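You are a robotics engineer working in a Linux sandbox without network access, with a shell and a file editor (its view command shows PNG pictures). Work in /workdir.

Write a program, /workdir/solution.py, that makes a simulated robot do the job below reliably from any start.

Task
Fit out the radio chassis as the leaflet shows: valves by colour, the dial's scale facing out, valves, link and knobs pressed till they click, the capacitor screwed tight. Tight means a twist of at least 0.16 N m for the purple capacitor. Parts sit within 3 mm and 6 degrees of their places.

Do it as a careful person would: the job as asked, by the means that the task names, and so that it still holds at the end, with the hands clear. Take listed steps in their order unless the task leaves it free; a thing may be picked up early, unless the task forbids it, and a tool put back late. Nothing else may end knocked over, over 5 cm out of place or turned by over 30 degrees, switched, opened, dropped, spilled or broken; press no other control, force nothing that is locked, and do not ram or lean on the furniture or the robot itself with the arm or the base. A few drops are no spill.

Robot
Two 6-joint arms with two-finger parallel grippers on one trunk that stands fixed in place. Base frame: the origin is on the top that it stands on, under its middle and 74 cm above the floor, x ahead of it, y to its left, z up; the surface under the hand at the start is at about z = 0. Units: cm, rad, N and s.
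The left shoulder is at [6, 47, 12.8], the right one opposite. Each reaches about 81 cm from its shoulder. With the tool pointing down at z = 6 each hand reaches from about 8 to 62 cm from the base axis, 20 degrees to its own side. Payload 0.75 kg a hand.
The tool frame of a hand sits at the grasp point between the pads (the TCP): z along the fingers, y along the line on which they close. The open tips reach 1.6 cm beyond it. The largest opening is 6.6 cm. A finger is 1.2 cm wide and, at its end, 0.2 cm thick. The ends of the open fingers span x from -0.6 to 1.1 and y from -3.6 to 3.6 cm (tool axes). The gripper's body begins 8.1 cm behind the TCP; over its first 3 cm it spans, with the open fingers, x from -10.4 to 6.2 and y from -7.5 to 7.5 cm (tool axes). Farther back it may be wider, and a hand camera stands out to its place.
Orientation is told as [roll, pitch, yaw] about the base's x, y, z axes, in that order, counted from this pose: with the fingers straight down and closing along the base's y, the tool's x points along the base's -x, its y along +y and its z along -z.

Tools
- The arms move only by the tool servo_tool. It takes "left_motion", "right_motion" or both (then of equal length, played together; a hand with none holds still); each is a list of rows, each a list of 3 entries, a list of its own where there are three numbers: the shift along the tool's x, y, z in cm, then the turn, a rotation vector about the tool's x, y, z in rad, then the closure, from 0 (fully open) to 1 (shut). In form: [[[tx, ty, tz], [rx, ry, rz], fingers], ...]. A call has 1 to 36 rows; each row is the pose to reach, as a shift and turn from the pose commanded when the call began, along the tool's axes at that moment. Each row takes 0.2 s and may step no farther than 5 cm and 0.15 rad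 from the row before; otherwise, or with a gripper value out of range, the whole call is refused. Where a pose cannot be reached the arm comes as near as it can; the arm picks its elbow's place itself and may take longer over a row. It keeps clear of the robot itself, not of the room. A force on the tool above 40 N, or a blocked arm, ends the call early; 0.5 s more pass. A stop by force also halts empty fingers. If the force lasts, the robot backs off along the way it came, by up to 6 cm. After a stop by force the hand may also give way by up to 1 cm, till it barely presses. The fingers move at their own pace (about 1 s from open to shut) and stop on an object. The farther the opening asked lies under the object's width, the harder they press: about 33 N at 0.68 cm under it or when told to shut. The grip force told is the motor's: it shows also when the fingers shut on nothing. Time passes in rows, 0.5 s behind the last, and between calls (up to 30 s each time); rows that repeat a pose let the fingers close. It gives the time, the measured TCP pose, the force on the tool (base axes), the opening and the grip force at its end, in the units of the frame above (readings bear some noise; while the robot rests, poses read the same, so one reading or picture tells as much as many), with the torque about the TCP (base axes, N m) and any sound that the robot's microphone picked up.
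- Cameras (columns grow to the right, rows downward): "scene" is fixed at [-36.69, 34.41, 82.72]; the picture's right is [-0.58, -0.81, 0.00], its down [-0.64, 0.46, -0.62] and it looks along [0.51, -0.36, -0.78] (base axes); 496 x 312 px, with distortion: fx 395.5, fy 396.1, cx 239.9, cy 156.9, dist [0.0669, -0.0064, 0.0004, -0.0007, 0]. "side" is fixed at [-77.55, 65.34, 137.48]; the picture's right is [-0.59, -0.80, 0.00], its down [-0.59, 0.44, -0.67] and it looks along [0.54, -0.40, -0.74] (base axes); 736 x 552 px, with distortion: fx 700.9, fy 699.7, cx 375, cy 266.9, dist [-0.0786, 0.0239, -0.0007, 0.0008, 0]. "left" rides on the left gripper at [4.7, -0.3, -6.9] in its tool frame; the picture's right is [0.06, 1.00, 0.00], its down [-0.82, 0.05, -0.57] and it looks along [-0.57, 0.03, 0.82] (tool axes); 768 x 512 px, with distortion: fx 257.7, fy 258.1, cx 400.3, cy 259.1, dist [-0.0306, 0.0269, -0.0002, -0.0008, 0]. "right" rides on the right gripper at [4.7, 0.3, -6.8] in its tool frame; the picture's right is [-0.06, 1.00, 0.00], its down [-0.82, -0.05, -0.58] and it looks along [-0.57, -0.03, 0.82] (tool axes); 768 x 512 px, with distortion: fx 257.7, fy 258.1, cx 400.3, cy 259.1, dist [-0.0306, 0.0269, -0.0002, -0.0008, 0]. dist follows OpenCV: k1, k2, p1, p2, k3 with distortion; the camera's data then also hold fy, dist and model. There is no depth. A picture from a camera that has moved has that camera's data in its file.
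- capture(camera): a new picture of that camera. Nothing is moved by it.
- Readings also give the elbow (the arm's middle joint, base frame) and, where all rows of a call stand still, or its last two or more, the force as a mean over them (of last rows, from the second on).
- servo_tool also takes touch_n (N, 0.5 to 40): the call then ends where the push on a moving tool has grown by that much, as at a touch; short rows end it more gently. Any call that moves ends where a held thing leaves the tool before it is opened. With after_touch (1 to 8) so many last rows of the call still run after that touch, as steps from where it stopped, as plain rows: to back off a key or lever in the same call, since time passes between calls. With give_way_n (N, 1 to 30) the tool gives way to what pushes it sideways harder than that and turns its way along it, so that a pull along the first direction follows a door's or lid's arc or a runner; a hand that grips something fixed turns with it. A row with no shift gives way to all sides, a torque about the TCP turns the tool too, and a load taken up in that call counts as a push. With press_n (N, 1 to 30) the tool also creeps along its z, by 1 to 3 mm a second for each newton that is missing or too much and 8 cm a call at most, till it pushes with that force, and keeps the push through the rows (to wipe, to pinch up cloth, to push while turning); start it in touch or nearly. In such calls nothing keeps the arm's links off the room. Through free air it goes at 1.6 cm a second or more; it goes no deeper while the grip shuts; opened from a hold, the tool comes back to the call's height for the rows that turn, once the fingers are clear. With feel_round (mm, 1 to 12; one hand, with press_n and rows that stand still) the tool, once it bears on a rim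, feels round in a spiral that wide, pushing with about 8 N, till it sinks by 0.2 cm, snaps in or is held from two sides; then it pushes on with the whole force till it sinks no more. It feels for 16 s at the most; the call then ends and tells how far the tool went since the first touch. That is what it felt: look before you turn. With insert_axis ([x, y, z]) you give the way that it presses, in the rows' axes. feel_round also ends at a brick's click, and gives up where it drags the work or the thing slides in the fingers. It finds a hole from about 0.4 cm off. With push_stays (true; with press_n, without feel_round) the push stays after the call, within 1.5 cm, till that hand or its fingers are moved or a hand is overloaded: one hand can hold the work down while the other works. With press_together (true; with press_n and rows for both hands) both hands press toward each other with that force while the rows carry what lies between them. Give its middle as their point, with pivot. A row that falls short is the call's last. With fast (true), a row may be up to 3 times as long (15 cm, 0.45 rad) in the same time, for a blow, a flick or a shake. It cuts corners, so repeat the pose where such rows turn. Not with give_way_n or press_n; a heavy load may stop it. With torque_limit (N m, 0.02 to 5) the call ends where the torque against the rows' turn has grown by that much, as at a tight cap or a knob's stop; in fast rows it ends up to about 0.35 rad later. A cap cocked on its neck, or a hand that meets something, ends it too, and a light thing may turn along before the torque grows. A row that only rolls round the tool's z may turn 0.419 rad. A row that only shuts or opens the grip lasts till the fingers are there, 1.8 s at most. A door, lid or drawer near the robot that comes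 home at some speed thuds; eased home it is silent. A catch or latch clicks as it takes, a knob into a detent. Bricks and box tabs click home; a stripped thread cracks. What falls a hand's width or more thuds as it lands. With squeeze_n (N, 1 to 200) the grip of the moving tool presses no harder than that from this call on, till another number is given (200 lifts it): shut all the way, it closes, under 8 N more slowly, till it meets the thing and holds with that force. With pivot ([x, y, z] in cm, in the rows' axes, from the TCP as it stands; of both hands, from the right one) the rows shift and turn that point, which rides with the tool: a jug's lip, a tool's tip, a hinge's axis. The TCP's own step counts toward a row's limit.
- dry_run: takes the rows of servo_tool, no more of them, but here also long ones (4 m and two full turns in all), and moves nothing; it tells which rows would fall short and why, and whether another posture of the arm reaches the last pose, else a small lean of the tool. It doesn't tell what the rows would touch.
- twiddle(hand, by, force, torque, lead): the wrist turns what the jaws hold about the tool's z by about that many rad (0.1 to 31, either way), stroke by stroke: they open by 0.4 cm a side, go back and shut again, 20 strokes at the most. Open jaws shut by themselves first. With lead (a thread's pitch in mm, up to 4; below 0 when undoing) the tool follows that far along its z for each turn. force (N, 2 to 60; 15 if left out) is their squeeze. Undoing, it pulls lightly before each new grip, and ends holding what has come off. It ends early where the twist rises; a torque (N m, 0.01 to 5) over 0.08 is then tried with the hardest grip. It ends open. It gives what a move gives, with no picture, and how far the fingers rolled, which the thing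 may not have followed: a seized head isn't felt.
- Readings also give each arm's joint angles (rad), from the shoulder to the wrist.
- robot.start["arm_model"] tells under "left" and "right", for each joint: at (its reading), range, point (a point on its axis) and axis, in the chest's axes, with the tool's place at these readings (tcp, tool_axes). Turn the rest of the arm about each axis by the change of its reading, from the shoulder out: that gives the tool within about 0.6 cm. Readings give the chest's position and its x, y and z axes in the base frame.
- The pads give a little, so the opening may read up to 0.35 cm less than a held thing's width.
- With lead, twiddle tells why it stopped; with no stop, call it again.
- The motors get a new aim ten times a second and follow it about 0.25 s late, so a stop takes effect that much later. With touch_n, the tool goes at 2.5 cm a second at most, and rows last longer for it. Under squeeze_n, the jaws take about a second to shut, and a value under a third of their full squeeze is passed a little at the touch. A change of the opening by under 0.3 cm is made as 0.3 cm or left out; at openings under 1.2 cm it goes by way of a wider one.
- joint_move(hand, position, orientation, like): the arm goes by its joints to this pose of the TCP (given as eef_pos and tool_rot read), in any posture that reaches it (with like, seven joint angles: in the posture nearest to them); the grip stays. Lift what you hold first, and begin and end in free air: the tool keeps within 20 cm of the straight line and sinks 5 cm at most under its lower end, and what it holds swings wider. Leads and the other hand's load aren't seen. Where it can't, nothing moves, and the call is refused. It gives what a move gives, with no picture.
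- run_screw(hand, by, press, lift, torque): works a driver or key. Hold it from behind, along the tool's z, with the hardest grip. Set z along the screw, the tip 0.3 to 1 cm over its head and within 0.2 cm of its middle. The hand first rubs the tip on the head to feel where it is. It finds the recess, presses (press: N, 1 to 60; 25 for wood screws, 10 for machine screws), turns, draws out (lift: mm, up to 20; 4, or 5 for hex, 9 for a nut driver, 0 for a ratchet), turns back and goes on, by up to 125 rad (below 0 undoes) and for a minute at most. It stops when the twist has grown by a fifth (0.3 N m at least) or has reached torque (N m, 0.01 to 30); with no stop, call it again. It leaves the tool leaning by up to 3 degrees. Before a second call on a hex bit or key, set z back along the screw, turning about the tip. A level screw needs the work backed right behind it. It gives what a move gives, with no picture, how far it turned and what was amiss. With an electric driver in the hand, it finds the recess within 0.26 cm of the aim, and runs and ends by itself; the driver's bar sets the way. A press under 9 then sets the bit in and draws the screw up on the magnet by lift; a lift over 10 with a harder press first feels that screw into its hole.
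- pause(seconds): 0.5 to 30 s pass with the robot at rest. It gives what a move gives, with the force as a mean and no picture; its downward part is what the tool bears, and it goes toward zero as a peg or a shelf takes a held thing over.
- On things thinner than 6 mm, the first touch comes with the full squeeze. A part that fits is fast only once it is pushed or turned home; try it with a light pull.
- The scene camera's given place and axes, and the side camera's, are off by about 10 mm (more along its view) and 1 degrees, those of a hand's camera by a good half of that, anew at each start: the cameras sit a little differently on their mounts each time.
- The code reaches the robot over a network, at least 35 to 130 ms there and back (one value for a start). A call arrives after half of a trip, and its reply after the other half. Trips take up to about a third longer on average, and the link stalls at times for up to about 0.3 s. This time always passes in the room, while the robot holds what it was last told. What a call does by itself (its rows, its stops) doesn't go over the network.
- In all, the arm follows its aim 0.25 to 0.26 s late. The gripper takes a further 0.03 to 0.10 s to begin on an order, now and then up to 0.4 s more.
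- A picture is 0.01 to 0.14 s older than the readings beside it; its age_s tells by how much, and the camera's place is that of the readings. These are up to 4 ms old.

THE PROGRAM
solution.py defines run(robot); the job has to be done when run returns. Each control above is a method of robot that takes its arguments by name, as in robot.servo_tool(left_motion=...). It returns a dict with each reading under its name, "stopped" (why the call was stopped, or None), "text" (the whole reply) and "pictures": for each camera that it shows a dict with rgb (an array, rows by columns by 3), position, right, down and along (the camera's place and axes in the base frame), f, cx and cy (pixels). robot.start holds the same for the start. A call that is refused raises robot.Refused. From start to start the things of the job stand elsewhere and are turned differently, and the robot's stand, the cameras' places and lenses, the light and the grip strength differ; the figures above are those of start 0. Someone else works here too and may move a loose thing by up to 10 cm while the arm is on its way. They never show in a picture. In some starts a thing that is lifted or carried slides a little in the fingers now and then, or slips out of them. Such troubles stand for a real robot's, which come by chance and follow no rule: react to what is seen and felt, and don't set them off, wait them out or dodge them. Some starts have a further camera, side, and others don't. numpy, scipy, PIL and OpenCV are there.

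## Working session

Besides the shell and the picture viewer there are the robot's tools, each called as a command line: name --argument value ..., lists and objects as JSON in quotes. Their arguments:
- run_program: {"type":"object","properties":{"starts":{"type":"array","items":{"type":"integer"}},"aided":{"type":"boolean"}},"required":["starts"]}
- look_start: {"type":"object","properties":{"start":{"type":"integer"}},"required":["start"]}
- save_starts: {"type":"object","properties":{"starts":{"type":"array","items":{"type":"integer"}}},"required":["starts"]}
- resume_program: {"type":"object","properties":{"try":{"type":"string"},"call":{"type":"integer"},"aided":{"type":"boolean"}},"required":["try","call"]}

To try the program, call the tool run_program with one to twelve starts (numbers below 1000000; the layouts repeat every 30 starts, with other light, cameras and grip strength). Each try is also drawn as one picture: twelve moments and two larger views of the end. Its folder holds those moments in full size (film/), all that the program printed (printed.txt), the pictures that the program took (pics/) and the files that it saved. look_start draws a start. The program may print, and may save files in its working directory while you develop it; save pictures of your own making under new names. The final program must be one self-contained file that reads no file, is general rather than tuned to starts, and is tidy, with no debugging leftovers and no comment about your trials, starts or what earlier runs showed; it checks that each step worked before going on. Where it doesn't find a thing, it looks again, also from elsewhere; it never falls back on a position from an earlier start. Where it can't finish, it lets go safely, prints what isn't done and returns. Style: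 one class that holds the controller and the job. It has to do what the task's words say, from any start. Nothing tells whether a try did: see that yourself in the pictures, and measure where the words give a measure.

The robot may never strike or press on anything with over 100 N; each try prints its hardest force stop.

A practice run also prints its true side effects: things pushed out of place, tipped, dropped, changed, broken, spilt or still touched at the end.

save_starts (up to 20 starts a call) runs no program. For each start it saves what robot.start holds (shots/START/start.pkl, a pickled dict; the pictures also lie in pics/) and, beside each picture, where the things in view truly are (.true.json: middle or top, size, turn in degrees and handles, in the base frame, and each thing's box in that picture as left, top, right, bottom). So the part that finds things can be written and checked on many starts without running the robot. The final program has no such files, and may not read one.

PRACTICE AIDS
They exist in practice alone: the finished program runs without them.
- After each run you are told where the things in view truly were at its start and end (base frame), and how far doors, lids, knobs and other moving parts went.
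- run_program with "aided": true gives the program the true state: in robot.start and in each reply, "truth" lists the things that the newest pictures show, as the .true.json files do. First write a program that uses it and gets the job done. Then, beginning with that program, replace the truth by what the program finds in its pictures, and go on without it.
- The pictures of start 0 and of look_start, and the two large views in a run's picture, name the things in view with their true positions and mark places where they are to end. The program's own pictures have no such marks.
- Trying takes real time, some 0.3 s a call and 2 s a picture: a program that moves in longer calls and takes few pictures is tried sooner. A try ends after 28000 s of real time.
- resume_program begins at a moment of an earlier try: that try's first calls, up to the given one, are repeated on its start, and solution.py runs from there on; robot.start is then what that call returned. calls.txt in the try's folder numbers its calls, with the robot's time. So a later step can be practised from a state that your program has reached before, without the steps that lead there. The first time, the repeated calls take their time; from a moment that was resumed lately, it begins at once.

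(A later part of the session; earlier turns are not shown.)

```bash
cd /workdir/dev; cat src/3vis.py src/3w_look.py
```

```text
# Outlines are rows of: point (3), direction (3), colour step from right to left (3), weight.

def edges(points, directions, colour=None, weight=1.0):
    rows = np.empty((len(points), 10))
    rows[:, :3], rows[:, 3:6], rows[:, 9] = points, directions, weight
    rows[:, 6:9] = np.nan if colour is None else colour
    return rows


def circle(centre, radius, count, colour=None, weight=1.0):
    angle = np.arange(count) * 2 * np.pi / count
    out = np.c_[np.cos(angle), np.sin(angle), 0 * angle]
    return edges(np.asarray(centre) + radius * out, np.cross(UP, out), colour, weight)


def line(start, end, count, colour=None, weight=1.0):
    start, way = np.asarray(start, float), np.subtract(end, start)
    along = (np.arange(count)[:, None] + 1) / (count + 1)
    return edges(start + along * way, way / np.linalg.norm(way), colour, weight)


def chassis_outline(eye):
    rows = []
    for name, place in SOCKETS.items():
        ring = circle((*place, DECK + 0.2), 2.35, 48, RING_STEPS[name], 0.3 if name == "yellow" else 1)
        ring[:, 2] -= 0.2 * (((ring[:, :2] - place) * (eye[:2] - ring[:, :2])).sum(1) > 0)
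        top = ring[:, :3] + (eye - ring[:, :3]) * 1.4 / (eye[2] - DECK)
        rows.append(ring[np.linalg.norm(top[:, :2] - place, axis=1) > 1.65])
    rows.append(circle((*STUD, DECK + 0.2), 1.19, 24, (-1.2, -1.5, -1.7)))
    rows += [circle((*place, DECK + 0.25), 0.73, 10, (-0.25, -0.45, -1.0), 0.3) for place in SPINDLES]
    return np.vstack(rows)


def finger_outline(gap):
    rows = []
    for side in (1, -1):
        corners = ((FINGER + (0, gap / 2, 0)) * (1, side, 1))[::side]
        for start, end in zip(corners, corners[1:]):
            rows.append(line(start, end, 4 + int(3 * np.linalg.norm(end - start)), (-1.3, -1.2, -1.1)))
    return np.vstack(rows)


def develop(shot):
    """A picture without lens distortion, ready for measuring."""
    focal = np.array([shot["f"], shot.get("fy", shot["f"])])
    centre = np.array([shot["cx"], shot["cy"]])
    matrix = np.array([[focal[0], 0, centre[0]], [0, focal[1], centre[1]], [0, 0, 1]])
    height, width = shot["rgb"].shape[:2]
    across, down = cv2.initUndistortRectifyMap(matrix, np.array(shot.get("dist", [0] * 5), float), None,
                                               matrix, (width, height), cv2.CV_32FC1)
    rgb = cv2.remap(np.ascontiguousarray(shot["rgb"]), across, down, cv2.INTER_CUBIC)
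    left, _, right = np.linalg.svd(np.array([shot["right"], shot["down"], shot["along"]]).T)
    clear = (across > 2) & (across < width - 3) & (down > 2) & (down < height - 3)
    rgb = cv2.GaussianBlur(rgb.astype(np.float32), (0, 0), 0.7)
    logs = np.log(rgb + 8) - WOOD.astype(np.float32)
    wood = logs[clear & (logs.std(2) < 0.1) & (abs(logs[..., 1]) < 0.7)]
    return SimpleNamespace(rgb=rgb, logs=logs - wood.sum(0) / np.float32(len(wood) + 10000), focal=focal, centre=centre,
                           clear=clear.astype(np.uint8), told=frame(shot["position"], left @ right))


def pixels(picture, points):
    """Where points given in the camera's axes lie in its picture."""
    return points[..., :2] / np.maximum(points[..., 2:], 0.3) * picture.focal + picture.centre


def sample(image, where):
    flat = np.clip(where, -9, 4000).astype(np.float32).reshape(-1, 2)
    padded = np.concatenate([flat, np.zeros((-len(flat) % 1024 + 1024, 2), np.float32)]).reshape(-1, 1024, 2)
    values = cv2.remap(image, padded, None, cv2.INTER_LINEAR).reshape(-1, *image.shape[2:])
    return values[:len(flat)].reshape(*where.shape[:-1], *image.shape[2:])


def find_edges(picture, pose, rows, reach):
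    """Seeks each outline point across its edge. pose leads into the camera's axes."""
    at = pixels(picture, apply(pose, rows[:, :3]))
    along = pixels(picture, apply(pose, rows[:, :3] + 0.01 * rows[:, 3:6])) - at
    along /= np.linalg.norm(along, axis=1, keepdims=True) + 1e-12
    across = np.c_[along[:, 1], -along[:, 0]]
    offsets = np.arange(-reach - 2, reach + 2.01, 0.5)
    probes = at[:, None] + offsets[:, None] * across[:, None]
    values = sum(sample(picture.rgb, probes + k * along[:, None]) for k in (-1, 0, 1)) / 3
    logs, luma = np.log(values + 8), values @ LUMA
    slope = (luma[:, 5:-3] - luma[:, 3:-5]) * np.sign(luma[:, 8:] - luma[:, :-8])
    wanted = rows[:, None, 6:9]
    miss = np.linalg.norm(logs[:, 8:] - logs[:, :-8] - wanted, axis=2) / np.linalg.norm(wanted, axis=2)
    near = np.exp(-0.5 * (offsets[4:-4] / reach) ** 2)
    merit = slope * np.clip(2 * (0.85 - np.nan_to_num(miss)), 0, 1) * near
    merit = merit[:, 1:-1] * (slope[:, 1:-1] >= slope[:, 2:]) * (slope[:, 1:-1] >= slope[:, :-2])
    index, best = np.arange(len(rows)), merit.argmax(1)
    before, peak, after = (slope[index, best + k] for k in range(3))
    fine = np.clip(0.5 * (before - after) / np.minimum(before - 2 * peak + after, -1e-6), -1, 1)
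    found = at + (offsets[best + 5] + 0.5 * fine)[:, None] * across
    seen = sample(picture.clear, at) > 0
    return found, across, seen, seen & (merit[index, best] > 2.0) & (sample(picture.clear, found) > 0)


def fit_outline(picture, outline, pose_of, spread, reaches=(6, 4, 3, 2, 2)):
    """Fits the parameters of pose_of (thing to camera), each expected within its spread of zero."""
    spread = np.asarray(spread, float)
    values = np.zeros(len(spread))
    for reach in reaches:
        rows = outline(inverse(pose_of(values))[:3, 3])
        found, across, seen, good = find_edges(picture, pose_of(values), rows, reach)

        def misses(at):
            return ((pixels(picture, apply(pose_of(at), rows[:, :3])) - found) * across).sum(1)

        slopes = np.array([misses(values + 1e-4 * e) - misses(values) for e in np.eye(len(values))]).T / 1e-4
        for _ in range(6):
            miss = misses(values)
            weight = good * rows[:, 9] / (1 + (miss / max(reach / 4, 0.6)) ** 2) ** 2
            information = slopes.T @ (weight[:, None] * slopes)
            values = values - np.linalg.solve(information + np.diag(spread ** -2),
                                              slopes.T @ (weight * miss) + values / spread ** 2)
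    hits = good & (abs(misses(values)) < 1)
    return SimpleNamespace(values=values, information=information, hits=int(hits.sum()),
                           share=hits.sum() / max(seen.sum(), 1))




# A look is a thing's edges: outline rows, and for the face on either side its normal and its paint.
Look = namedtuple("Look", "rows normals colours least sharp")


def body(plan, profile, pose=np.eye(4), pitch=0.4):
    """The edges of a shape whose plan is scaled by a profile of (radius, height, paint of the next face)."""
    corners = apply(pose, [np.c_[radius * plan, np.full(len(plan), z)] for radius, z, _ in profile])
    ahead = np.roll(corners, -1, 1)
    normals = np.cross(ahead[:-1] - corners[1:], ahead[1:] - corners[:-1])
    normals /= np.linalg.norm(normals, axis=2, keepdims=True)
    found = []
    for i, k in np.ndindex(normals.shape[:2]):
        for end, faces in ((ahead[i, k], [(i, k), (i - 1, k)]), (corners[i + 1, k], [(i, k - 1), (i, k)])):
            length = np.linalg.norm(end - corners[i, k])
            if length > 0.05 and faces[1][0] >= 0:
                sides, paints = [normals[face] for face in faces], [profile[j][2] for j, _ in faces]
                colours = [PAINTS.get(paint, (0, 0, 0)) for paint in paints]
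                least = [2 if paint is None else 0.5 if paint in SHINY else -2 for paint in paints]
                sharp = paints[0] != paints[1] or sides[0] @ sides[1] < 0.5
                found += [(row, sides, colours, least, sharp)
                          for row in line(corners[i, k], end, max(1, int(length / pitch)))]
    return found


@functools.cache
def look_of(name):
    disc, square = circle((0, 0, 0), 1.005, 24)[:, :2], np.array([[1, 1], [-1, 1], [-1, -1], [1, -1]])
    if name == "can":
        found = (body(square, [(0, 0, None), (1.52, 0, "metal"), (1.52, 5.79, "metal"), (0, 5.79, None)])
                 + body(disc[::2], [(1, 5.93, "metal"), (0.41, 5.93, "brass"), (0, 5.93, None)]))
    elif name == "dial":
        found = body(square * (2.75, 6), [(0, -0.22, "scale"), (1, -0.22, "strip"), (1, 0.22, "back"), (0, 0.22, None)],
                     frame((0, 0, 2.75), spin((0, np.pi / 2, 0))))
        found = [edge for edge in found if 1.5 < edge[0][2] < 5.4 or edge[0][2] > 5.4 and abs(edge[0][1]) < 5.2]
        found += [edge for edge in body(square * (0.23, 5.25), [(1, 5.4, None), (1, 5.5, "strip"), (0, 5.5, None)], pitch=0.05)
                  if edge[0][2] > 5.49 and abs(edge[0][1]) > 5.24]
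    elif name == "leaflet":
        found = body(square * (15, 21), [(0, -0.1, None), (1, -0.1, None), (1, 0, "paper"), (0, 0, None)],
                     LEANING @ frame((0, 0, 15), spin((0, -np.pi / 2, 0))), 1.5)
    elif name in VALVES:
        top, bulge = KINDS[name].height, KINDS[name].width > 3.2
        found = body(disc, [(0, 1.26, None), (1.47, 1.26, name), (1.47, 3.04, None)], pitch=0.19)
        for radius, low, high, paint in ((0.99, 4.08, 4.09, "mica"), (0.64, 4.08, top - 1.48, "anode"),
                                         (0.97, top - 1.48, top - 1.47, "mica")):
            found += body(disc[::2] * 1.02, [(0, low, None), (radius, low, paint), (radius, high, None)], pitch=0.5)
        cap = [(0, top - 0.65), (0.89, top - 0.65), (0.75, top - 0.35), (0.4, top - 0.15), (0, top - 0.1)]
        glass = ([(1.71, 0.717 * top), (1.09, top - 1.32), (1.09, top - 0.45), (0.88, top - 0.06)] if bulge
                 else [(1.39, top - 0.47), (1.03, top - 0.22)])
        for profile in (cap, [(1.32, 3.04), *glass, (0, top)]):
            found += body(disc, [(*corner, None) for corner in profile], pitch=0.8)
    else:
        found = body(disc, PROFILES[name])
    return Look(*map(np.array, zip(*found)))


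def shown(look, eye):
    """For each edge that shows from eye, which of its two faces are turned that way."""
    faces = ((eye - look.rows[:, :3])[:, None] * look.normals).sum(2) > 0
    return faces & ((faces[:, 0] != faces[:, 1]) | look.sharp)[:, None]


def unlike(picture, points, colours):
    """How far the picture is from the given colours at points in the camera's axes; shade counts less than hue."""
    off = sample(picture.logs, pixels(picture, points)) - colours
    shade = off.mean(-1)
    return 0.5 * (((off ** 2).sum(-1) - 3 * shade ** 2) / 0.25 ** 2 + (shade / 0.55) ** 2)


def probes(picture, rows, into, shifts):
    """Outline points in the camera's axes for each shift, which of them are in view, and a pixel's step to their left."""
    points = apply(into, rows[:, :3])
    left = np.cross(rows[:, 3:6] @ into[:3, :3].T, points)
    left *= points[:, 2:] / picture.focal[0] / np.linalg.norm(left, axis=1, keepdims=True)
    points = points + (shifts @ picture.pose[:3, :3])[:, None]
    return points, sample(picture.clear, pixels(picture, points)) * (points[..., 2] > 1), left


def match(picture, name, pose, shifts, depth=3):
    """For each shift of pose: how well the paints end at the outline, summed, and the count of its points in view."""
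    look, into = look_of(name), inverse(picture.pose) @ pose
    row, side = np.nonzero(shown(look, inverse(into)[:3, 3]) & (look.normals @ pose[2, :3] > look.least))
    points, seen, left = probes(picture, look.rows[row], into, shifts)
    inward, colours = depth * left * (1 - 2 * side)[:, None], np.float32(look.colours[row, side])
    inside, outside = unlike(picture, points + inward, colours), unlike(picture, points - inward, colours)
    return (np.exp(-np.minimum(inside, outside)) * np.tanh(2 * (outside - inside)) * seen).sum(1), seen.sum(1)


def contrast(picture, name, pose, shifts):
    """For each shift of pose: how crisp an edge the picture has along the outline, whatever its colours."""
    look, into = look_of(name), inverse(picture.pose) @ pose
    points, seen, left = probes(picture, look.rows[shown(look, inverse(into)[:3, 3]).any(1)], into, shifts)
    at = pixels(picture, points)
    across = pixels(picture, points + 1.5 * left) - at
    steps = [np.linalg.norm(sample(picture.logs, at + way) - sample(picture.logs, at - way), axis=2)
             for way in (across, across[..., ::-1] * (1, -1))]
    return ((steps[0] - steps[1]) / (steps[0] + steps[1] + 0.12) * seen).sum(1), seen.sum(1)


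def search(pictures, name, rests, key, pitch, area):
    """Tries a look in each of its rests all over an area, wherever the paint of key shows at the height of key.

    Yields the best matches in turn."""
    xs, ys = (np.arange(low, high, pitch) for low, high in area)
    places = grid(xs, ys, [0])

    def widened(values, by):
        return cv2.dilate(values.reshape(len(xs), -1), np.ones((by, by))).ravel()

    hope = np.zeros(len(places))
    for picture in pictures:
        at = apply(inverse(picture.pose), places + key[1] * UP)
        hope += (unlike(picture, at, np.float32(PAINTS[key[0]])) < 0.7) * sample(picture.clear, pixels(picture, at))
    hopeful = np.flatnonzero(widened(hope, 5))
    tiles = places[hopeful, :2] // (16 * pitch) @ (1, 1000)
    total, count = np.zeros((2, len(rests), len(places)), np.float32)
    for picture, (k, rest) in itertools.product(pictures, enumerate(rests)):
        gain = np.zeros(len(places), np.float32)
        for tile in np.unique(tiles[np.linalg.norm(places[hopeful, :2] - picture.pose[:2, 3], axis=1) < 36]):
            some = hopeful[tiles == tile]
            middle = places[some].mean(0)
            gain[some], points = match(picture, name, shifted(rest, middle), places[some] - middle, 2 + 4 * pitch)
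            count[k, some] += points
        total[k] += widened(gain, 3) if pitch < 0.5 else gain
    scores = total / (count + 30) * (count > 0)
    for _ in range(8):
        k, best = np.unravel_index(scores.argmax(), scores.shape)
        yield scores[k, best], shifted(rests[k], places[best])
        scores[:, np.linalg.norm(places - places[best], axis=1) < 2.7] = 0


def in_view(picture, name, pose):
    """What share of a part lies in the free field of a picture."""
    points = apply(inverse(picture.pose) @ pose, part_points(name))
    return (sample(picture.clear, pixels(picture, points)) * (points[:, 2] > 1)).mean()


def rate(picture, name, pose, shifts=np.zeros((1, 3))):
    """For each shift of pose: how well a look matches the picture, from 0 to 1."""
    gain, count = np.add(match(picture, name, pose, shifts), np.multiply(2, contrast(picture, name, pose, shifts)))
    return gain / (count + 24)


def locate(picture, name, pose, pivot, spread, shifts, yaws=(0,), margin=0.0):
    """Fits a look near pose or, if that is better by margin, near the best of some shifts and yaws.

    These and spread are in pivot's axes. Gives the pose and its rating."""
    look = look_of(name)

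    def posed(values):
        return pivot @ step(values) @ inverse(pivot) @ pose

    def fitted(start):
        fit = fit_outline(picture, lambda eye: look.rows[shown(look, eye).any(1)],
                          lambda values: inverse(picture.pose) @ posed(start + values), spread, (5, 4, 3, 2))
        return posed(start + fit.values), rate(picture, name, posed(start + fit.values))[0]

    coarse = np.array([rate(picture, name, posed((0, 0, 0, 0, 0, yaw)), shifts @ pivot[:3, :3].T) for yaw in yaws])
    turn, shift = np.unravel_index(coarse.argmax(), coarse.shape)
    near, far = fitted(np.zeros(6)), fitted(np.r_[shifts[shift], 0, 0, yaws[turn]])
    return far if far[1] > near[1] + margin else near


def relocate(picture, name, pose, reach):
    """Seeks a part that stands or lies within reach of pose. Gives its pose and its rating."""
    round_ = KINDS[name].turns > 4 and pose[2, 2] > 0.9
    for pitch, yaw in ((reach / 9, 0.03), (0.06, 0.01)):
        steps = np.arange(-9, 10) * pitch
        pivot = frame(apply(pose, KINDS[name].height / 2 * UP), spin((0, 0, heading(pose))))
        yaws = [0] if round_ else np.arange(-2, 3) * yaw * (1 if name == "dial" else 3)
        pose, rating = locate(picture, name, pose, pivot, [0.3, 0.04 if name == "dial" else 0.3, 0.12, 1e-5, 1e-5,
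                                                           1e-5 if round_ else 0.05], grid(steps, steps, [0]), yaws)
    return pose, rating
```

```bash
cd /workdir/dev; cat src/4solid.py src/5arm.py
```

```text
# A block with its foot at pose; its upright edges are rounded by radius, and all edges by bevel.
Solid = namedtuple("Solid", "pose size radius bevel", defaults=(0.0, 0.0))


def block(x, y, size):
    return Solid(upright(x, y, 0), size)


def post(x, y, width, height):
    return Solid(upright(x, y, 0), (width, width, height), width / 2)


def part_solid(name, pose):
    kind = KINDS[name]
    return Solid(pose, (kind.width, kind.length, kind.height), kind.width / 2 * (kind.turns > 4), 1.45 * (name in VALVES))


def chassis_solids():
    return [block(0, 0, (19, 32, DECK + 0.2)), block(6.8, -12, (4.6, 6.4, 9.2)), post(*STUD, 1.2, 5.8),
            *(post(*place, 3.2, 5.65) for place in SOCKETS.values()), *(post(*place, 2.4, 9.0) for place in COILS),
            *(post(*place, 1.2, 6.35) for place in SPINDLES),
            *(block(SLOT[0], SLOT[1] + end, (1.3, 1.4, 7.0)) for end in (-5.9, 5.9))]


def distances(points, solids):
    """For each set of points (sets, points, 3), its least distance to each solid; negative inside."""
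    least = np.full((len(points), len(solids)), 9.0)
    low, high = points.min(1), points.max(1)
    for k, (pose, size, radius, bevel) in enumerate(solids):
        middle, half = apply(pose, size[2] / 2 * UP), np.array(size) / 2
        span = abs(pose[:3, :3]) @ half + 2.5
        near = ((low < middle + span) & (high > middle - span)).all(1)
        out = abs((points[near] - middle) @ pose[:3, :3]) - half + (radius, radius, bevel)
        plan = np.hypot(*np.maximum(out[..., :2], 0).T).T + np.minimum(out[..., :2].max(-1), 0) - radius + bevel
        gaps = np.hypot(np.maximum(plan, 0), np.maximum(out[..., 2], 0)) + np.minimum(np.maximum(plan, out[..., 2]), 0)
        least[near, k] = gaps.min(1) - bevel
    return least


def hand_points(gap):
    """Points on the gripper's surface, in the tool's axes."""
    points = []
    for back, side in itertools.product((0, 0.7, 1.5, 2.4, 3.4, 4.5, 5.7, 7, 8.3), (1, -1)):
        outer = gap / 2 + min(0.25 + 0.42 * back, 2.8)
        across = np.linspace(-0.2 - 0.36 * back, 0.95 + 0.22 * back, 3)
        points += [(x, side * y, 1.6 - back) for x in across for y in (outer, gap / 2)]
    around = np.arange(8) * np.pi / 4
    return np.vstack([points, grid((-2.4, 0, 2.4), np.linspace(-7.5, 7.5, 9), (-8.1,)),
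                      grid(np.linspace(-10.4, -4, 4), (-2.5, 0, 2.5), (-8.1,)), grid((-10.4,), (-2.5, 2.5), (-11,)),
                      *(grid((x,), (-2.1, 0, 2.1), (z,)) for x, z in ((4.7, -6.9), (6.4, -5.7), (7.7, -7.6))),
                      *(np.c_[4.5 * np.cos(around), 4.5 * np.sin(around), np.full(8, z)] for z in (-13, -18, -23))])


def part_points(name):
    """Points on a part's surface, in its own axes."""
    kind = KINDS[name]
    if kind.turns > 4:
        plan = circle((0, 0, 0), kind.width / 2, 8)[:, :3]
    else:
        plan = grid((-kind.width / 2, kind.width / 2), np.linspace(-0.5, 0.5, 2 + int(kind.length / 1.6)) * kind.length, [0])
    return np.vstack([plan + share * kind.height * UP for share in (0, 0.5, 1)])


def attitude(pose, shoulder):
    """A tool pose as its place, its fingers' tilt, and its yaw from the line that leads out from the shoulder."""
    tilt = np.cross(-UP, pose[:3, 2]) / np.sinc(np.arccos(np.clip(-pose[2, 2], -1, 1)) / np.pi)
    ahead, out = (spin(-tilt) @ pose[:3, :3] @ DOWN)[:, 0], pose[:3, 3] - shoulder
    return np.r_[pose[:3, 3], tilt[:2], np.angle(complex(*ahead[:2]) / complex(*out[:2]))]


def from_attitude(values, shoulder):
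    yaw = values[5] + np.arctan2(values[1] - shoulder[1], values[0] - shoulder[0])
    return frame(values[:3], spin((*values[3:5], 0)) @ spin((0, 0, yaw)) @ DOWN)


class RadioFitter:
    def __init__(self, robot):
        self.robot = robot
        self.state = robot.start
        self.base = frame((-20, 0, 0))      # the robot's base; set when the chassis is found
        self.arms = {hand: self.new_arm(hand) for hand in ("right", "left")}
        self.parts = []                     # each with name, pose and fitted
        self.fixtures = {}                  # solids that were found by looking
        self.mirages = []                   # where a close look did not show the part that was thought to be there
        self.clicked = False

    # ---- the arms' model

    def new_arm(self, hand):
        start = self.robot.start
        model, chest = start["arm_model"][hand], np.array(start["chest position"])
        axes = np.array(model["axis"])[JOINTS]
        left, _, right = np.linalg.svd(np.array(model["tool_axes"]).T)
        arm = SimpleNamespace(hand=hand, side=1 if hand == "left" else -1, at=np.array(model["at"])[JOINTS],
                              axes=axes / np.linalg.norm(axes, axis=1, keepdims=True),
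                              points=np.array(model["point"])[JOINTS] + chest,
                              limits=np.array(model["range"])[JOINTS],
                              tcp=frame(np.array(model["tcp"]) + chest, left @ right),
                              errors=np.zeros(12), camera_shift=np.zeros(6), sightings=[],
                              local=np.eye(4), lead=np.zeros(6), closure=0.0, parked=False, part=None, held=None, taken=None)
        arm.mount = inverse(self.read_pose(arm)) @ develop(start["pictures"][hand]).told
        return arm

    def read_pose(self, arm):
        axes = Rotation.from_euler("xyz", self.state[arm.hand + "_tool_rot"]).as_matrix() @ DOWN
        return frame(self.state[arm.hand + "_eef_pos"], axes)

    def joints(self, arm):
        """Joint angles that give the pose as read, which is told more finely than they are."""
        return self.solve(arm, self.read_pose(arm), np.array(self.state[arm.hand + "_joint angles"])[JOINTS])

    def forward(self, arm, angles):
        """The tool's pose in the base frame, its Jacobian, and the joints' places."""
        pose, axes, points = np.eye(4), [], []
        for axis, point, angle in zip(arm.axes, arm.points, angles - arm.at):
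            axes.append(pose[:3, :3] @ axis)
            points.append(apply(pose, point))
            turn = spin(axis * angle)
            pose = pose @ frame(point - turn @ point, turn)
        pose, axes, points = pose @ arm.tcp, np.array(axes), np.array(points)
        return pose, np.r_[np.cross(axes, pose[:3, 3] - points).T, axes.T], points

    def solve(self, arm, goal, angles):
        """Joint angles for a pose in the base frame, or None."""
        for _ in range(25):
            pose, jacobian, _ = self.forward(arm, angles)
            miss = np.r_[goal[:3, 3] - pose[:3, 3], cv2.Rodrigues(goal[:3, :3] @ pose[:3, :3].T)[0].ravel()]
            change = np.linalg.lstsq(jacobian, miss, rcond=1e-5)[0]
            angles = angles + change / max(1, abs(change).max() / 0.5)
            if abs(change).max() < 2e-4:
                return angles
        return None

    def bend(self, arm, angles, errors):
        """How far the true joints lie from their readings: a fixed offset and a sag under gravity."""
        _, jacobian, points = self.forward(arm, angles)
        lever = np.cross(points[5] - points, -UP) * jacobian[3:].T / 30
        return errors[:6] + lever.sum(1) * np.array([0, errors[6], errors[7], 0, errors[8], 0])

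    def true_pose(self, arm, angles, errors=None):
        errors = arm.errors if errors is None else errors
        bent = self.forward(arm, angles + self.bend(arm, angles, errors))[0]
        return arm.local @ shifted(self.base @ bent, errors[9:])

    def where(self, arm):
        return self.true_pose(arm, self.joints(arm))

    def shoulder(self, arm):
        return apply(self.base, arm.points[1]) + arm.errors[9:]

    def angles_for(self, arm, goal, near=None):
        """The joint readings at which the tool truly is at goal, or None if it is out of reach."""
        goal = inverse(self.base) @ shifted(inverse(arm.local) @ goal, -arm.errors[9:])
        if near is None:
            out = goal[:2, 3] - arm.points[0][:2]
            swing = np.arctan2(out[1], out[0]) * arm.axes[0][2]
            roll = swing - heading(goal) * arm.axes[0][2]
            near = np.array([swing, 0.2, 1.4, 0, 1.5, (roll + np.pi) % (2 * np.pi) - np.pi])
        angles = self.solve(arm, goal, near)
        if angles is None:
            return None
        angles = angles - self.bend(arm, angles, arm.errors)
        return angles if ((angles > arm.limits[:, 0] + 0.03) & (angles < arm.limits[:, 1] - 0.03)).all() else None

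    # ---- moving

    def call(self, name, **arguments):
        reply = getattr(self.robot, name)(**arguments)
        if "left_eef_pos" in reply:
            self.state = reply
        for sound in re.findall("snap|pop", str(reply.get("heard"))):
            self.clicked = sound == "snap"
        return reply

    def gap(self, arm):
        return self.state[arm.hand + "_finger_gap"]

    def slack(self, arm, angles):
        """How far a joint's command must lead it to overcome friction, and to bear the arm's weight."""
        points = self.forward(arm, angles)[2]
        out = np.linalg.norm((points[5] - points[1])[:2]) - 30
        return (np.array([2.5, 9.3 + 0.28 * out, 8.7, 3.5, 3.5, 3.0]) * 1e-3,
                np.array([0, -9 - 0.55 * out, -7, 0, -1.5, 0]) * 1e-3)

    def command(self, arm, aims, **options):
        """Sends the joints' aims, row by row, as poses of the tool."""
        before = self.joints(arm)
        origin = previous = self.forward(arm, before + arm.lead + self.slack(arm, before)[1])[0]
        rows = []
        for aim in aims:
            pose = self.forward(arm, aim + self.slack(arm, aim)[1])[0]
            way = six(inverse(previous) @ pose)
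            parts = int(max(np.linalg.norm(way[:3]) / 4.3, np.linalg.norm(way[3:]) / 0.145)) + 1
            rows += [previous @ step(way * (k + 1) / parts) for k in range(parts)]
            previous = pose
        while rows:
            count = next((k for k, pose in enumerate(rows[:36])
                          if np.linalg.norm(six(inverse(origin) @ pose)[3:]) > 2.8), 36)
            batch, rows = rows[:count], rows[count:]
            motion = [[way[:3].tolist(), way[3:].tolist(), arm.closure]
                      for way in (six(inverse(origin) @ pose) for pose in batch)]
            reply = self.call("servo_tool", **{arm.hand + "_motion": motion}, **options)
            origin = batch[-1]
            if reply["stopped"]:
                arm.lead = -self.slack(arm, self.joints(arm))[1]
                return reply
        arm.lead = aims[-1] - self.joints(arm)
        return reply

    def play(self, arm, path, free=True, **options):
        """Follows joint angles, leading each joint that has to move by its friction."""
        last = self.joints(arm)
        sense, aims = np.clip(arm.lead / self.slack(arm, last)[0], -1, 1), []
        for angles in path:
            moving = abs(angles - last) > 8e-4
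            sense, last = np.where(moving, np.sign(angles - last), sense), np.where(moving, angles, last)
            band = self.slack(arm, last)[0]
            aims.append(last + sense * band)
        reply = self.command(arm, aims, **options)
        if free:
            arm.lead = np.clip(arm.lead, -band, band)
        return reply

    def push(self, arm, pose, force, at):
        """Presses down on a point with the tool at pose, by winding up the soft joints."""
        angles = self.angles_for(arm, pose, self.joints(arm))
        load = self.load(arm, angles, -force * UP, at)
        aim = angles + load + np.clip(load / 0.003, -1, 1) * self.slack(arm, angles)[0]
        return self.command(arm, [(self.joints(arm) + arm.lead + aim) / 2, aim])

    def rest(self, arm):
        """Takes the load off the joints without moving the tool."""
        angles = self.joints(arm)
        return self.command(arm, [angles + arm.lead / 2, angles + 0.4 * np.clip(arm.lead, -0.01, 0.01)])

    def load(self, arm, angles, force, at):
        """How far the joints must be led for the tool to exert a force at a point."""
        pose, jacobian, _ = self.forward(arm, angles)
        lever = at - self.true_pose(arm, angles)[:3, 3]
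        return np.r_[force, np.cross(lever, force)] @ jacobian / STIFFNESS

    def straight(self, arm, start, goal, angles, stride):
        way = np.r_[goal[:3, 3] - start[:3, 3], six(goal @ inverse(start))[3:]]
        count = int(max(np.linalg.norm(way[:3]) / stride, np.linalg.norm(way[3:]) / 0.1)) + 1
        path = []
        for share in np.arange(1, count + 1) / count:
            pose = frame(start[:3, 3] + share * way[:3], spin(share * way[3:]) @ start[:3, :3])
            angles = self.angles_for(arm, pose, angles)
            if angles is None:
                raise Trouble("the way is out of reach")
            path.append(angles)
        return path

    def move(self, arm, *goals, stride=1.5, **options):
        """Goes through the goals on straight lines."""
        start, path = self.where(arm), [self.joints(arm)]
        for goal in goals:
            path += self.straight(arm, start, goal, path[-1], stride)
            start = goal
        return self.play(arm, path[1:], **options)

    def settle(self, arm, goal, within=0.07, tries=4):
        for _ in range(tries):
            miss = six(inverse(goal) @ self.where(arm))
            if np.linalg.norm(miss[:2]) < within and abs(miss[2]) < 2 * within and abs(miss[3:]).max() < within / 6:
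                return
            self.move(arm, goal)

    def grip(self, arm, gap, **options):
        arm.closure = float(np.clip(1 - gap / OPEN, 0, 1))
        aim = self.joints(arm) + arm.lead
        stopped = self.call("servo_tool", **{arm.hand + "_motion": [[[0, 0, 0], [0, 0, 0], arm.closure]] * 2},
                            **options)["stopped"]
        arm.lead = -self.slack(arm, aim)[1] if stopped else aim - self.joints(arm)
```

```bash
cd /workdir/dev; cat src/6plan.py src/7see.py
```

```text
    # ---- planning

    def solids(self, without=None):
        """All that a hand must keep clear of."""
        x, y = self.base[:2, 3]
        own = [post(x, y, 10.6, 6.5), post(x, y, 7.6, 13), Solid(frame((x, y, 10), spin((0, -0.35, 0))), (5, 5, 50), 2.5)]
        for arm in self.arms.values():
            own += [post(*self.shoulder(arm)[:2], 20, 2), post(*self.shoulder(arm)[:2], 13, 16)]
        return [Solid(upright(0, 0, -9), (300, 300, 9)), *chassis_solids(), *own, *self.fixtures.values(),
                *(part_solid(part.name, part.pose) for part in self.parts if part is not without)]

    def headroom(self, arm, pose):
        """How far the tool can rise before the arm is stretched out; negative if it is out of reach."""
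        out = apply(pose, WRIST) - self.shoulder(arm)
        return np.sqrt(max(REACH ** 2 - out[0] ** 2 - out[1] ** 2, 0)) - out[2]

    def route(self, arm, start, goal, angles, body, solids):
        """Joint angles for a way up, across and down that is as low as the things around allow, or None."""
        shoulder = self.shoulder(arm)
        first, last = attitude(start, shoulder), attitude(goal, shoulder)
        count = int(max(np.linalg.norm((last - first)[:3]) / 2.5, abs(last - first)[3:].max() / 0.11)) + 2
        stages = np.linspace(first, last, count)
        out = stages[:, :2] - shoulder[:2]
        radius = np.linalg.norm(out, axis=1, keepdims=True)
        stages[:, :2] = shoulder[:2] + out * np.maximum(1, min(radius[0], radius[-1]) / radius)
        level = [from_attitude(stage, shoulder) for stage in stages]
        room = np.array([self.headroom(arm, pose) for pose in level])
        points, best = np.array([apply(pose, body) for pose in level]), (0.4, None)
        for height in np.arange(stages[:, 2].min(), 32, 1.5):
            rises = np.maximum(np.minimum(height - stages[:, 2], room), 0)
            clear = distances(points + rises[:, None, None] * UP, solids).min()
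            if clear > best[0] + 0.05:
                best = (clear, rises)
            if clear > 1.6:
                break
        if best[1] is None:
            return None
        poses = [shifted(pose, rise * UP) for pose, rise in zip(level, best[1])]
        poses, path = [start, poses[0], *poses, poses[-1], goal], [angles]
        try:
            for here, there in zip(poses, poses[1:]):
                path += self.straight(arm, here, there, path[-1], 3)
        except Trouble:
            return None
        return path[1:]

    def passes(self, arm, path):
        """Asks the robot whether it can follow a path without meeting itself."""
        origin = inverse(self.read_pose(arm))
        ways = [six(origin @ self.forward(arm, angles)[0]) for angles in path[::-1][::len(path) // 30 + 1][::-1]]
        motion = [[way[:3].tolist(), way[3:].tolist(), arm.closure] for way in ways]
        return "every row is in reach" in self.call("dry_run", **{arm.hand + "_motion": motion})

    def body(self, arm):
        points = hand_points(self.gap(arm))
        return points if arm.part is None else np.vstack([points, apply(arm.held, part_points(arm.part.name))])

    def travel(self, arm, goal):
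        """Takes the hand, with what it holds, over everything to goal."""
        arm.local, arm.parked = np.eye(4), False
        path = self.route(arm, self.where(arm), goal, self.joints(arm), self.body(arm), self.solids(arm.part))
        if path is None:
            raise Trouble("there is no free way")
        stopped = self.play(arm, path)["stopped"]
        if stopped or np.linalg.norm((self.where(arm) - goal)[:3, 3]) > 1.5:
            raise Trouble(stopped or "the arm did not get there")

    def park(self, arm):
        if not arm.parked:
            self.travel(arm, self.base @ tool((24, arm.side * 44, 24)))
            arm.parked = True

    def make_room(self, arm):
        self.park(self.arms["left" if arm.hand == "right" else "right"])

    def grasps(self, name):
        """The tool's poses in a part's axes at which it can be held, each with its cost."""
        kind = KINDS[name]
        pad = frame((0 if name == "capacitor" else -0.35, 0, -0.8))
        for lean, yaw in itertools.product(kind.leans, (np.pi / 2, -np.pi / 2) if name == "dial" else (0,)):
            yield abs(lean) * (6 if lean < 0 and name != "knob" else 1.5) + 4 * lean ** 2, tool(kind.hold * UP, yaw, lean) @ pad

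    def stations(self, arm, name, pose, grasp, rise, solids, seated):
        """The ways round in which a hand can come down on a part at pose, each with its cost."""
        kind, found = KINDS[name], []
        turned = [pose @ upright(0, 0, 0, 2 * np.pi * k / kind.turns) for k in range(kind.turns)]
        turned = [each for each in turned if self.headroom(arm, each @ grasp) > rise]
        if not turned:
            return []
        body = hand_points(kind.width + PLAY)
        swept = np.vstack([apply(grasp, body) + lift * UP for lift in np.arange(0, rise, 2.5)])
        for each, clear in zip(turned, distances(np.array([apply(each, swept) for each in turned]), solids)):
            angles = self.angles_for(arm, each @ grasp) if clear.min() > 0.25 else None
            if angles is not None and abs(angles[5]) < 2.85:
                stretch = np.linalg.norm(apply(each @ grasp, WRIST) + rise * UP - self.shoulder(arm))
                cost = (3 * np.maximum(1.5 - clear[1:], 0) ** 2).sum() + (max(stretch - 53, 0) / 4) ** 2
                cost += 0.5 * abs(angles[3]) + 0.1 * abs(angles[5])
                if seated:
                    cost += 2 * max(1 - self.marks_in_view(arm, shifted(each @ grasp, (kind.hover - kind.seat) * UP), kind.gap) / 90, 0)
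                found.append(SimpleNamespace(cost=cost, pose=each, angles=angles, failures=0))
        return found

    def plans(self, part, seat, hover):
        """The ways for one hand to bring a part to a seat, cheapest first."""
        kind, others, plans = KINDS[part.name], self.solids(part), []
        lift = max(kind.height - kind.hold + 3, 5)
        for arm, (cost, grasp) in itertools.product(self.arms.values(), self.grasps(part.name)):
            if plans and cost > min(plan.cost for plan in plans) + 3:
                continue
            picks = self.stations(arm, part.name, part.pose, grasp, lift, others, False)
            places = picks and self.stations(arm, part.name, seat, grasp, max(hover - seat[2, 3], lift), others, True)
            plans += [SimpleNamespace(cost=cost + pick.cost + place.cost, arm=arm, part=part, grasp=grasp, lift=lift,
                                      pick=pick, place=place, hover=hover, final=True)
                      for pick, place in itertools.product(picks, places)]
        return sorted(plans, key=lambda plan: plan.cost)

    def feasible(self, plan):
        """Tries a plan's whole way in thought, and marks the end of it that fails."""
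        arm, part, grasp, seat = plan.arm, plan.part, plan.grasp, plan.place.pose
        if plan.pick.failures > 2 or plan.place.failures > 2:
            return False
        self.make_room(arm)
        above = shifted(plan.pick.pose @ grasp, plan.lift * UP)
        hand = hand_points(KINDS[part.name].width + PLAY)
        there = self.route(arm, self.where(arm), above, self.joints(arm), hand, self.solids())
        if there is None or not self.passes(arm, there + [plan.pick.angles]):
            plan.pick.failures += 3
            return False
        laden = np.vstack([hand, apply(inverse(grasp), part_points(part.name))])
        over = shifted(seat @ grasp, (plan.hover - seat[2, 3]) * UP)
        back = self.route(arm, above, over, there[-1], laden, self.solids(part))
        plan.pick.failures += 1
        plan.place.failures += 1
        return back is not None and self.passes(arm, there + back + [plan.place.angles])

    def choose(self, name, seat):
        """The best plan for a loose part of a kind: straight to the seat, or to the deck for the other hand."""
        kind = KINDS[name]
        parts = [part for part in self.parts if part.name == name and not part.fitted]
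        if not parts:
            raise Lost(f"no {name} is in sight")
        plans = [plan for part in parts for plan in self.plans(part, seat, kind.hover)]
        if name in ("can", "capacitor") and all(plan.cost > 3 for plan in plans):
            for part, place in itertools.product(parts, FREE_SPOTS):
                spot = upright(*place, DECK)
                if all(np.linalg.norm((other.pose - spot)[:2, 3]) > 5 for other in self.parts):
                    onward = self.plans(SimpleNamespace(name=name, pose=spot), seat, kind.hover)
                    for plan in onward and self.plans(part, spot, DECK + 2.8):
                        plan.cost, plan.final = plan.cost + onward[0].cost + 1.5, False
                        plans.append(plan)
        for plan in sorted(plans, key=lambda plan: plan.cost):
            if self.feasible(plan):
                plan.pick, plan.seat = plan.pick.pose, plan.place.pose
                return plan
        raise Trouble(f"no hand can bring the {name} to its place")

    # ---- seeing

    def snap(self, arm):
        """A picture from the hand's camera, with that camera's pose as the arm's model gives it."""
        picture = develop(self.call("capture", camera=arm.hand)["pictures"][arm.hand])
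        near = self.joints(arm)
        picture.angles = self.solve(arm, picture.told @ inverse(arm.mount), near)
        picture.arm, picture.gap = arm, self.gap(arm)
        picture.whole = picture.clear
        self.aim(picture)
        arm.picture = picture
        return picture

    def camera(self, arm):
        return arm.mount @ step(arm.camera_shift)

    def finger_mask(self, picture, gap):
        """Which pixels of a hand's picture the fingers leave free."""
        free = picture.whole.copy()
        for side in (1, -1):
            corners = np.vstack([FINGER, [[-3.5, 12, -7.5], [2.6, 12, -5.5]]]) + (0, gap / 2, 0)
            outline = pixels(picture, apply(inverse(self.camera(picture.arm)), corners * (1, side, 1))).astype(np.int32)
            cv2.fillPoly(free, [outline], 0)
            cv2.polylines(free, [outline], True, 0, 5)
        return free

    def aim(self, picture):
        picture.pose = self.true_pose(picture.arm, picture.angles) @ self.camera(picture.arm)
        picture.clear = self.finger_mask(picture, picture.gap)

    def marks_in_view(self, arm, pose, gap):
        """How many points of the chassis's outline the camera would see with the tool at pose."""
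        camera = pose @ self.camera(arm)
        at = pixels(arm.picture, apply(inverse(camera), chassis_outline(camera[:3, 3])[:, :3]))
        return int(sample(self.finger_mask(arm.picture, gap), at).sum())

    def sight_chassis(self, picture, slack=1.0):
        """Corrects the picture's pose by the chassis's rings, and keeps it for the arm's calibration."""
        guess = picture.pose
        pivot = picture.pose @ inverse(self.camera(picture.arm))
        fit = fit_outline(picture, chassis_outline, lambda v: inverse(pivot @ step(v) @ inverse(pivot) @ guess),
                          slack * np.array([0.15, 0.15, 0.15, 0.006, 0.006, 0.006]),
                          (6, 4, 3, 2, 2) if slack < 2 else (14, 10, 6, 4, 3, 2, 2))
        if fit.hits < 25 or fit.share < 0.2:
            return False
        picture.pose = pivot @ step(fit.values) @ inverse(pivot) @ guess
        wobble = np.diag(np.array([0.05, 0.05, 0.05, 0.002, 0.002, 0.002]) ** 2)
        doubt = np.linalg.inv(fit.information + np.diag([1, 1, 1, 400, 400, 400]) * 0.1) + wobble
        picture.arm.sightings.append((picture.angles, picture.pose, np.linalg.cholesky(np.linalg.inv(doubt)).T))
        picture.fit = fit
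        return True

    def calibrate(self, arm, rounds=3):
        """Fits the arm's errors to all its sightings of the chassis."""
        back = inverse(self.camera(arm))
        spread = np.array([0.02, 0.012, 0.012, 0.04, 0.03, 0.07, 0.004, 0.004, 0.004, 0.6, 0.6, 0.15])

        def misses(errors):
            return np.array([weight @ six(inverse(pose @ back) @ self.true_pose(arm, angles, errors))
                             for angles, pose, weight in arm.sightings])

        miss = misses(arm.errors)
        slopes = np.stack([misses(arm.errors + 0.01 * e) - miss for e in np.diag(spread)], -1) * 100
        for _ in range(rounds):
            change = np.zeros(12)
            for _ in range(8):
                trust = (1 + ((miss + slopes @ change) ** 2).sum(1) / 30) ** -0.5
                rows, wanted = (slopes * trust[:, None, None]).reshape(-1, 12), (miss * trust[:, None]).ravel()
                change = -np.linalg.solve(rows.T @ rows + np.eye(12), rows.T @ wanted + arm.errors / spread)
            arm.errors = arm.errors + change * spread
            miss = misses(arm.errors)
        return np.linalg.norm(miss, axis=1)

    def calibrate_camera(self, arm, pictures):
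        """Finds the camera's true place on the hand from the outline of the open fingers."""
        mean = SimpleNamespace(**vars(pictures[0]))
        mean.rgb, mean.clear = np.mean([picture.rgb for picture in pictures], 0), mean.whole
        rows = finger_outline(mean.gap)
        shifts = grid(np.arange(-1.6, 1.7, 0.1), np.arange(-1.6, 1.7, 0.1), np.arange(-2.4, 2.5, 0.15))
        points = apply(inverse(arm.mount), rows[:, :3])
        inward = np.cross(rows[:, 3:6] @ arm.mount[:3, :3], points)
        inward *= 0.1 / np.linalg.norm(inward, axis=1, keepdims=True)
        logs = np.log(mean.rgb @ LUMA + 8).astype(np.float32)
        inside, outside = (sample(logs, pixels(mean, points + k * inward - shifts[:, None])) for k in (1, -1))
        first = np.r_[shifts[np.minimum(outside - inside, 0.8).sum(1).argmax()], 0, 0, 0]
        fit = fit_outline(mean, lambda eye: rows, lambda v: inverse(arm.mount @ step(first + v)),
                          [0.5, 0.5, 0.5, 0.005, 0.005, 0.005])
        if fit.share < 0.5:
            raise Trouble("the fingers are not seen")
        arm.camera_shift = first + fit.values

    def find_chassis(self, picture):
        """Searches the picture for the row of coloured rings; gives how the chassis lies from its guess."""
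        rows = np.vstack([circle((*place, DECK), 2.35, 10, RING_STEPS[name]) for name, place in SOCKETS.items()])
        inward = 0.45 * np.cross(UP, rows[:, 3:6])
        logs, places = np.log(picture.rgb + 8), grid(np.arange(-12, 12, 0.5), np.arange(-18, 18, 0.5), [0])
        best = (0, None)
        for yaw, rise in itertools.product(np.arange(-0.24, 0.25, 0.04), (-1, 0, 1)):
            turned = upright(0, 0, rise, yaw)
            inner, outer = (pixels(picture, apply(inverse(picture.pose), apply(turned, rows[:, :3] + k * inward)
                                                  + places[:, None])) for k in (1, -1))
            miss = np.linalg.norm(sample(logs, inner) - sample(logs, outer) - rows[:, 6:9], axis=2)
            match = np.clip(0.7 - miss / np.linalg.norm(rows[:, 6:9], axis=1), 0, 1) * sample(picture.clear, inner)
            score = np.sqrt(match.reshape(len(places), len(SOCKETS), -1).mean(2)).mean(1)
            if score.max() > best[0]:
                best = (score.max(), shifted(turned, places[score.argmax()]))
        return best[1] if best[0] > 0.3 else None

    def learn_arm(self, arm, first):
        """Looks at the chassis from several sides, to learn where it stands and how the arm errs."""
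        self.make_room(arm)
        side, pictures = arm.side, [develop(self.robot.start["pictures"][arm.hand])]
        pictures[0].whole, pictures[0].gap = pictures[0].clear, self.robot.start[arm.hand + "_finger_gap"]
        for x, y in ((18, 12), (24, 20), (14, 4), (26, 6)):
            self.travel(arm, self.base @ tool((x, side * y, 23), 0, -0.25))
            pictures.append(self.snap(arm))
            found = self.find_chassis(pictures[-1])
            if found is not None:
                break
        else:
            raise Trouble("the chassis is not found")
        if first:
            self.base = inverse(frame(found[:3, 3] * (1, 1, 0))) @ self.base
            found = frame(found[:3, 3] * UP, found[:3, :3])
            self.aim(pictures[-1])
        pictures[-1].pose = inverse(found) @ pictures[-1].pose
        self.sight_chassis(pictures[-1], 10)
        self.calibrate_camera(arm, pictures)
        self.calibrate(arm)
        middle = self.base[1, 3]
        for x, y, z, yaw, lean in ((-3, 16, 17, -0.7, -0.1), (2, 5, 16, 0.6, -0.2), (-2, 3, 14, 0, 0.1),
                                   (3, 12, 22, -1.2, -0.1), (-1, 22, 19, -0.3, -0.35)):
            self.travel(arm, tool((x, side * y + middle * (0.6 if side * middle > 0 else 0), z), side * yaw, lean))
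            pictures.append(self.snap(arm))
            if self.sight_chassis(pictures[-1], 5):
                self.calibrate(arm)
        self.calibrate_camera(arm, pictures)
        if len(arm.sightings) < 3:
            raise Trouble("the chassis is seen too seldom to calibrate the arm")
        self.calibrate(arm)
        return pictures[1:]
```

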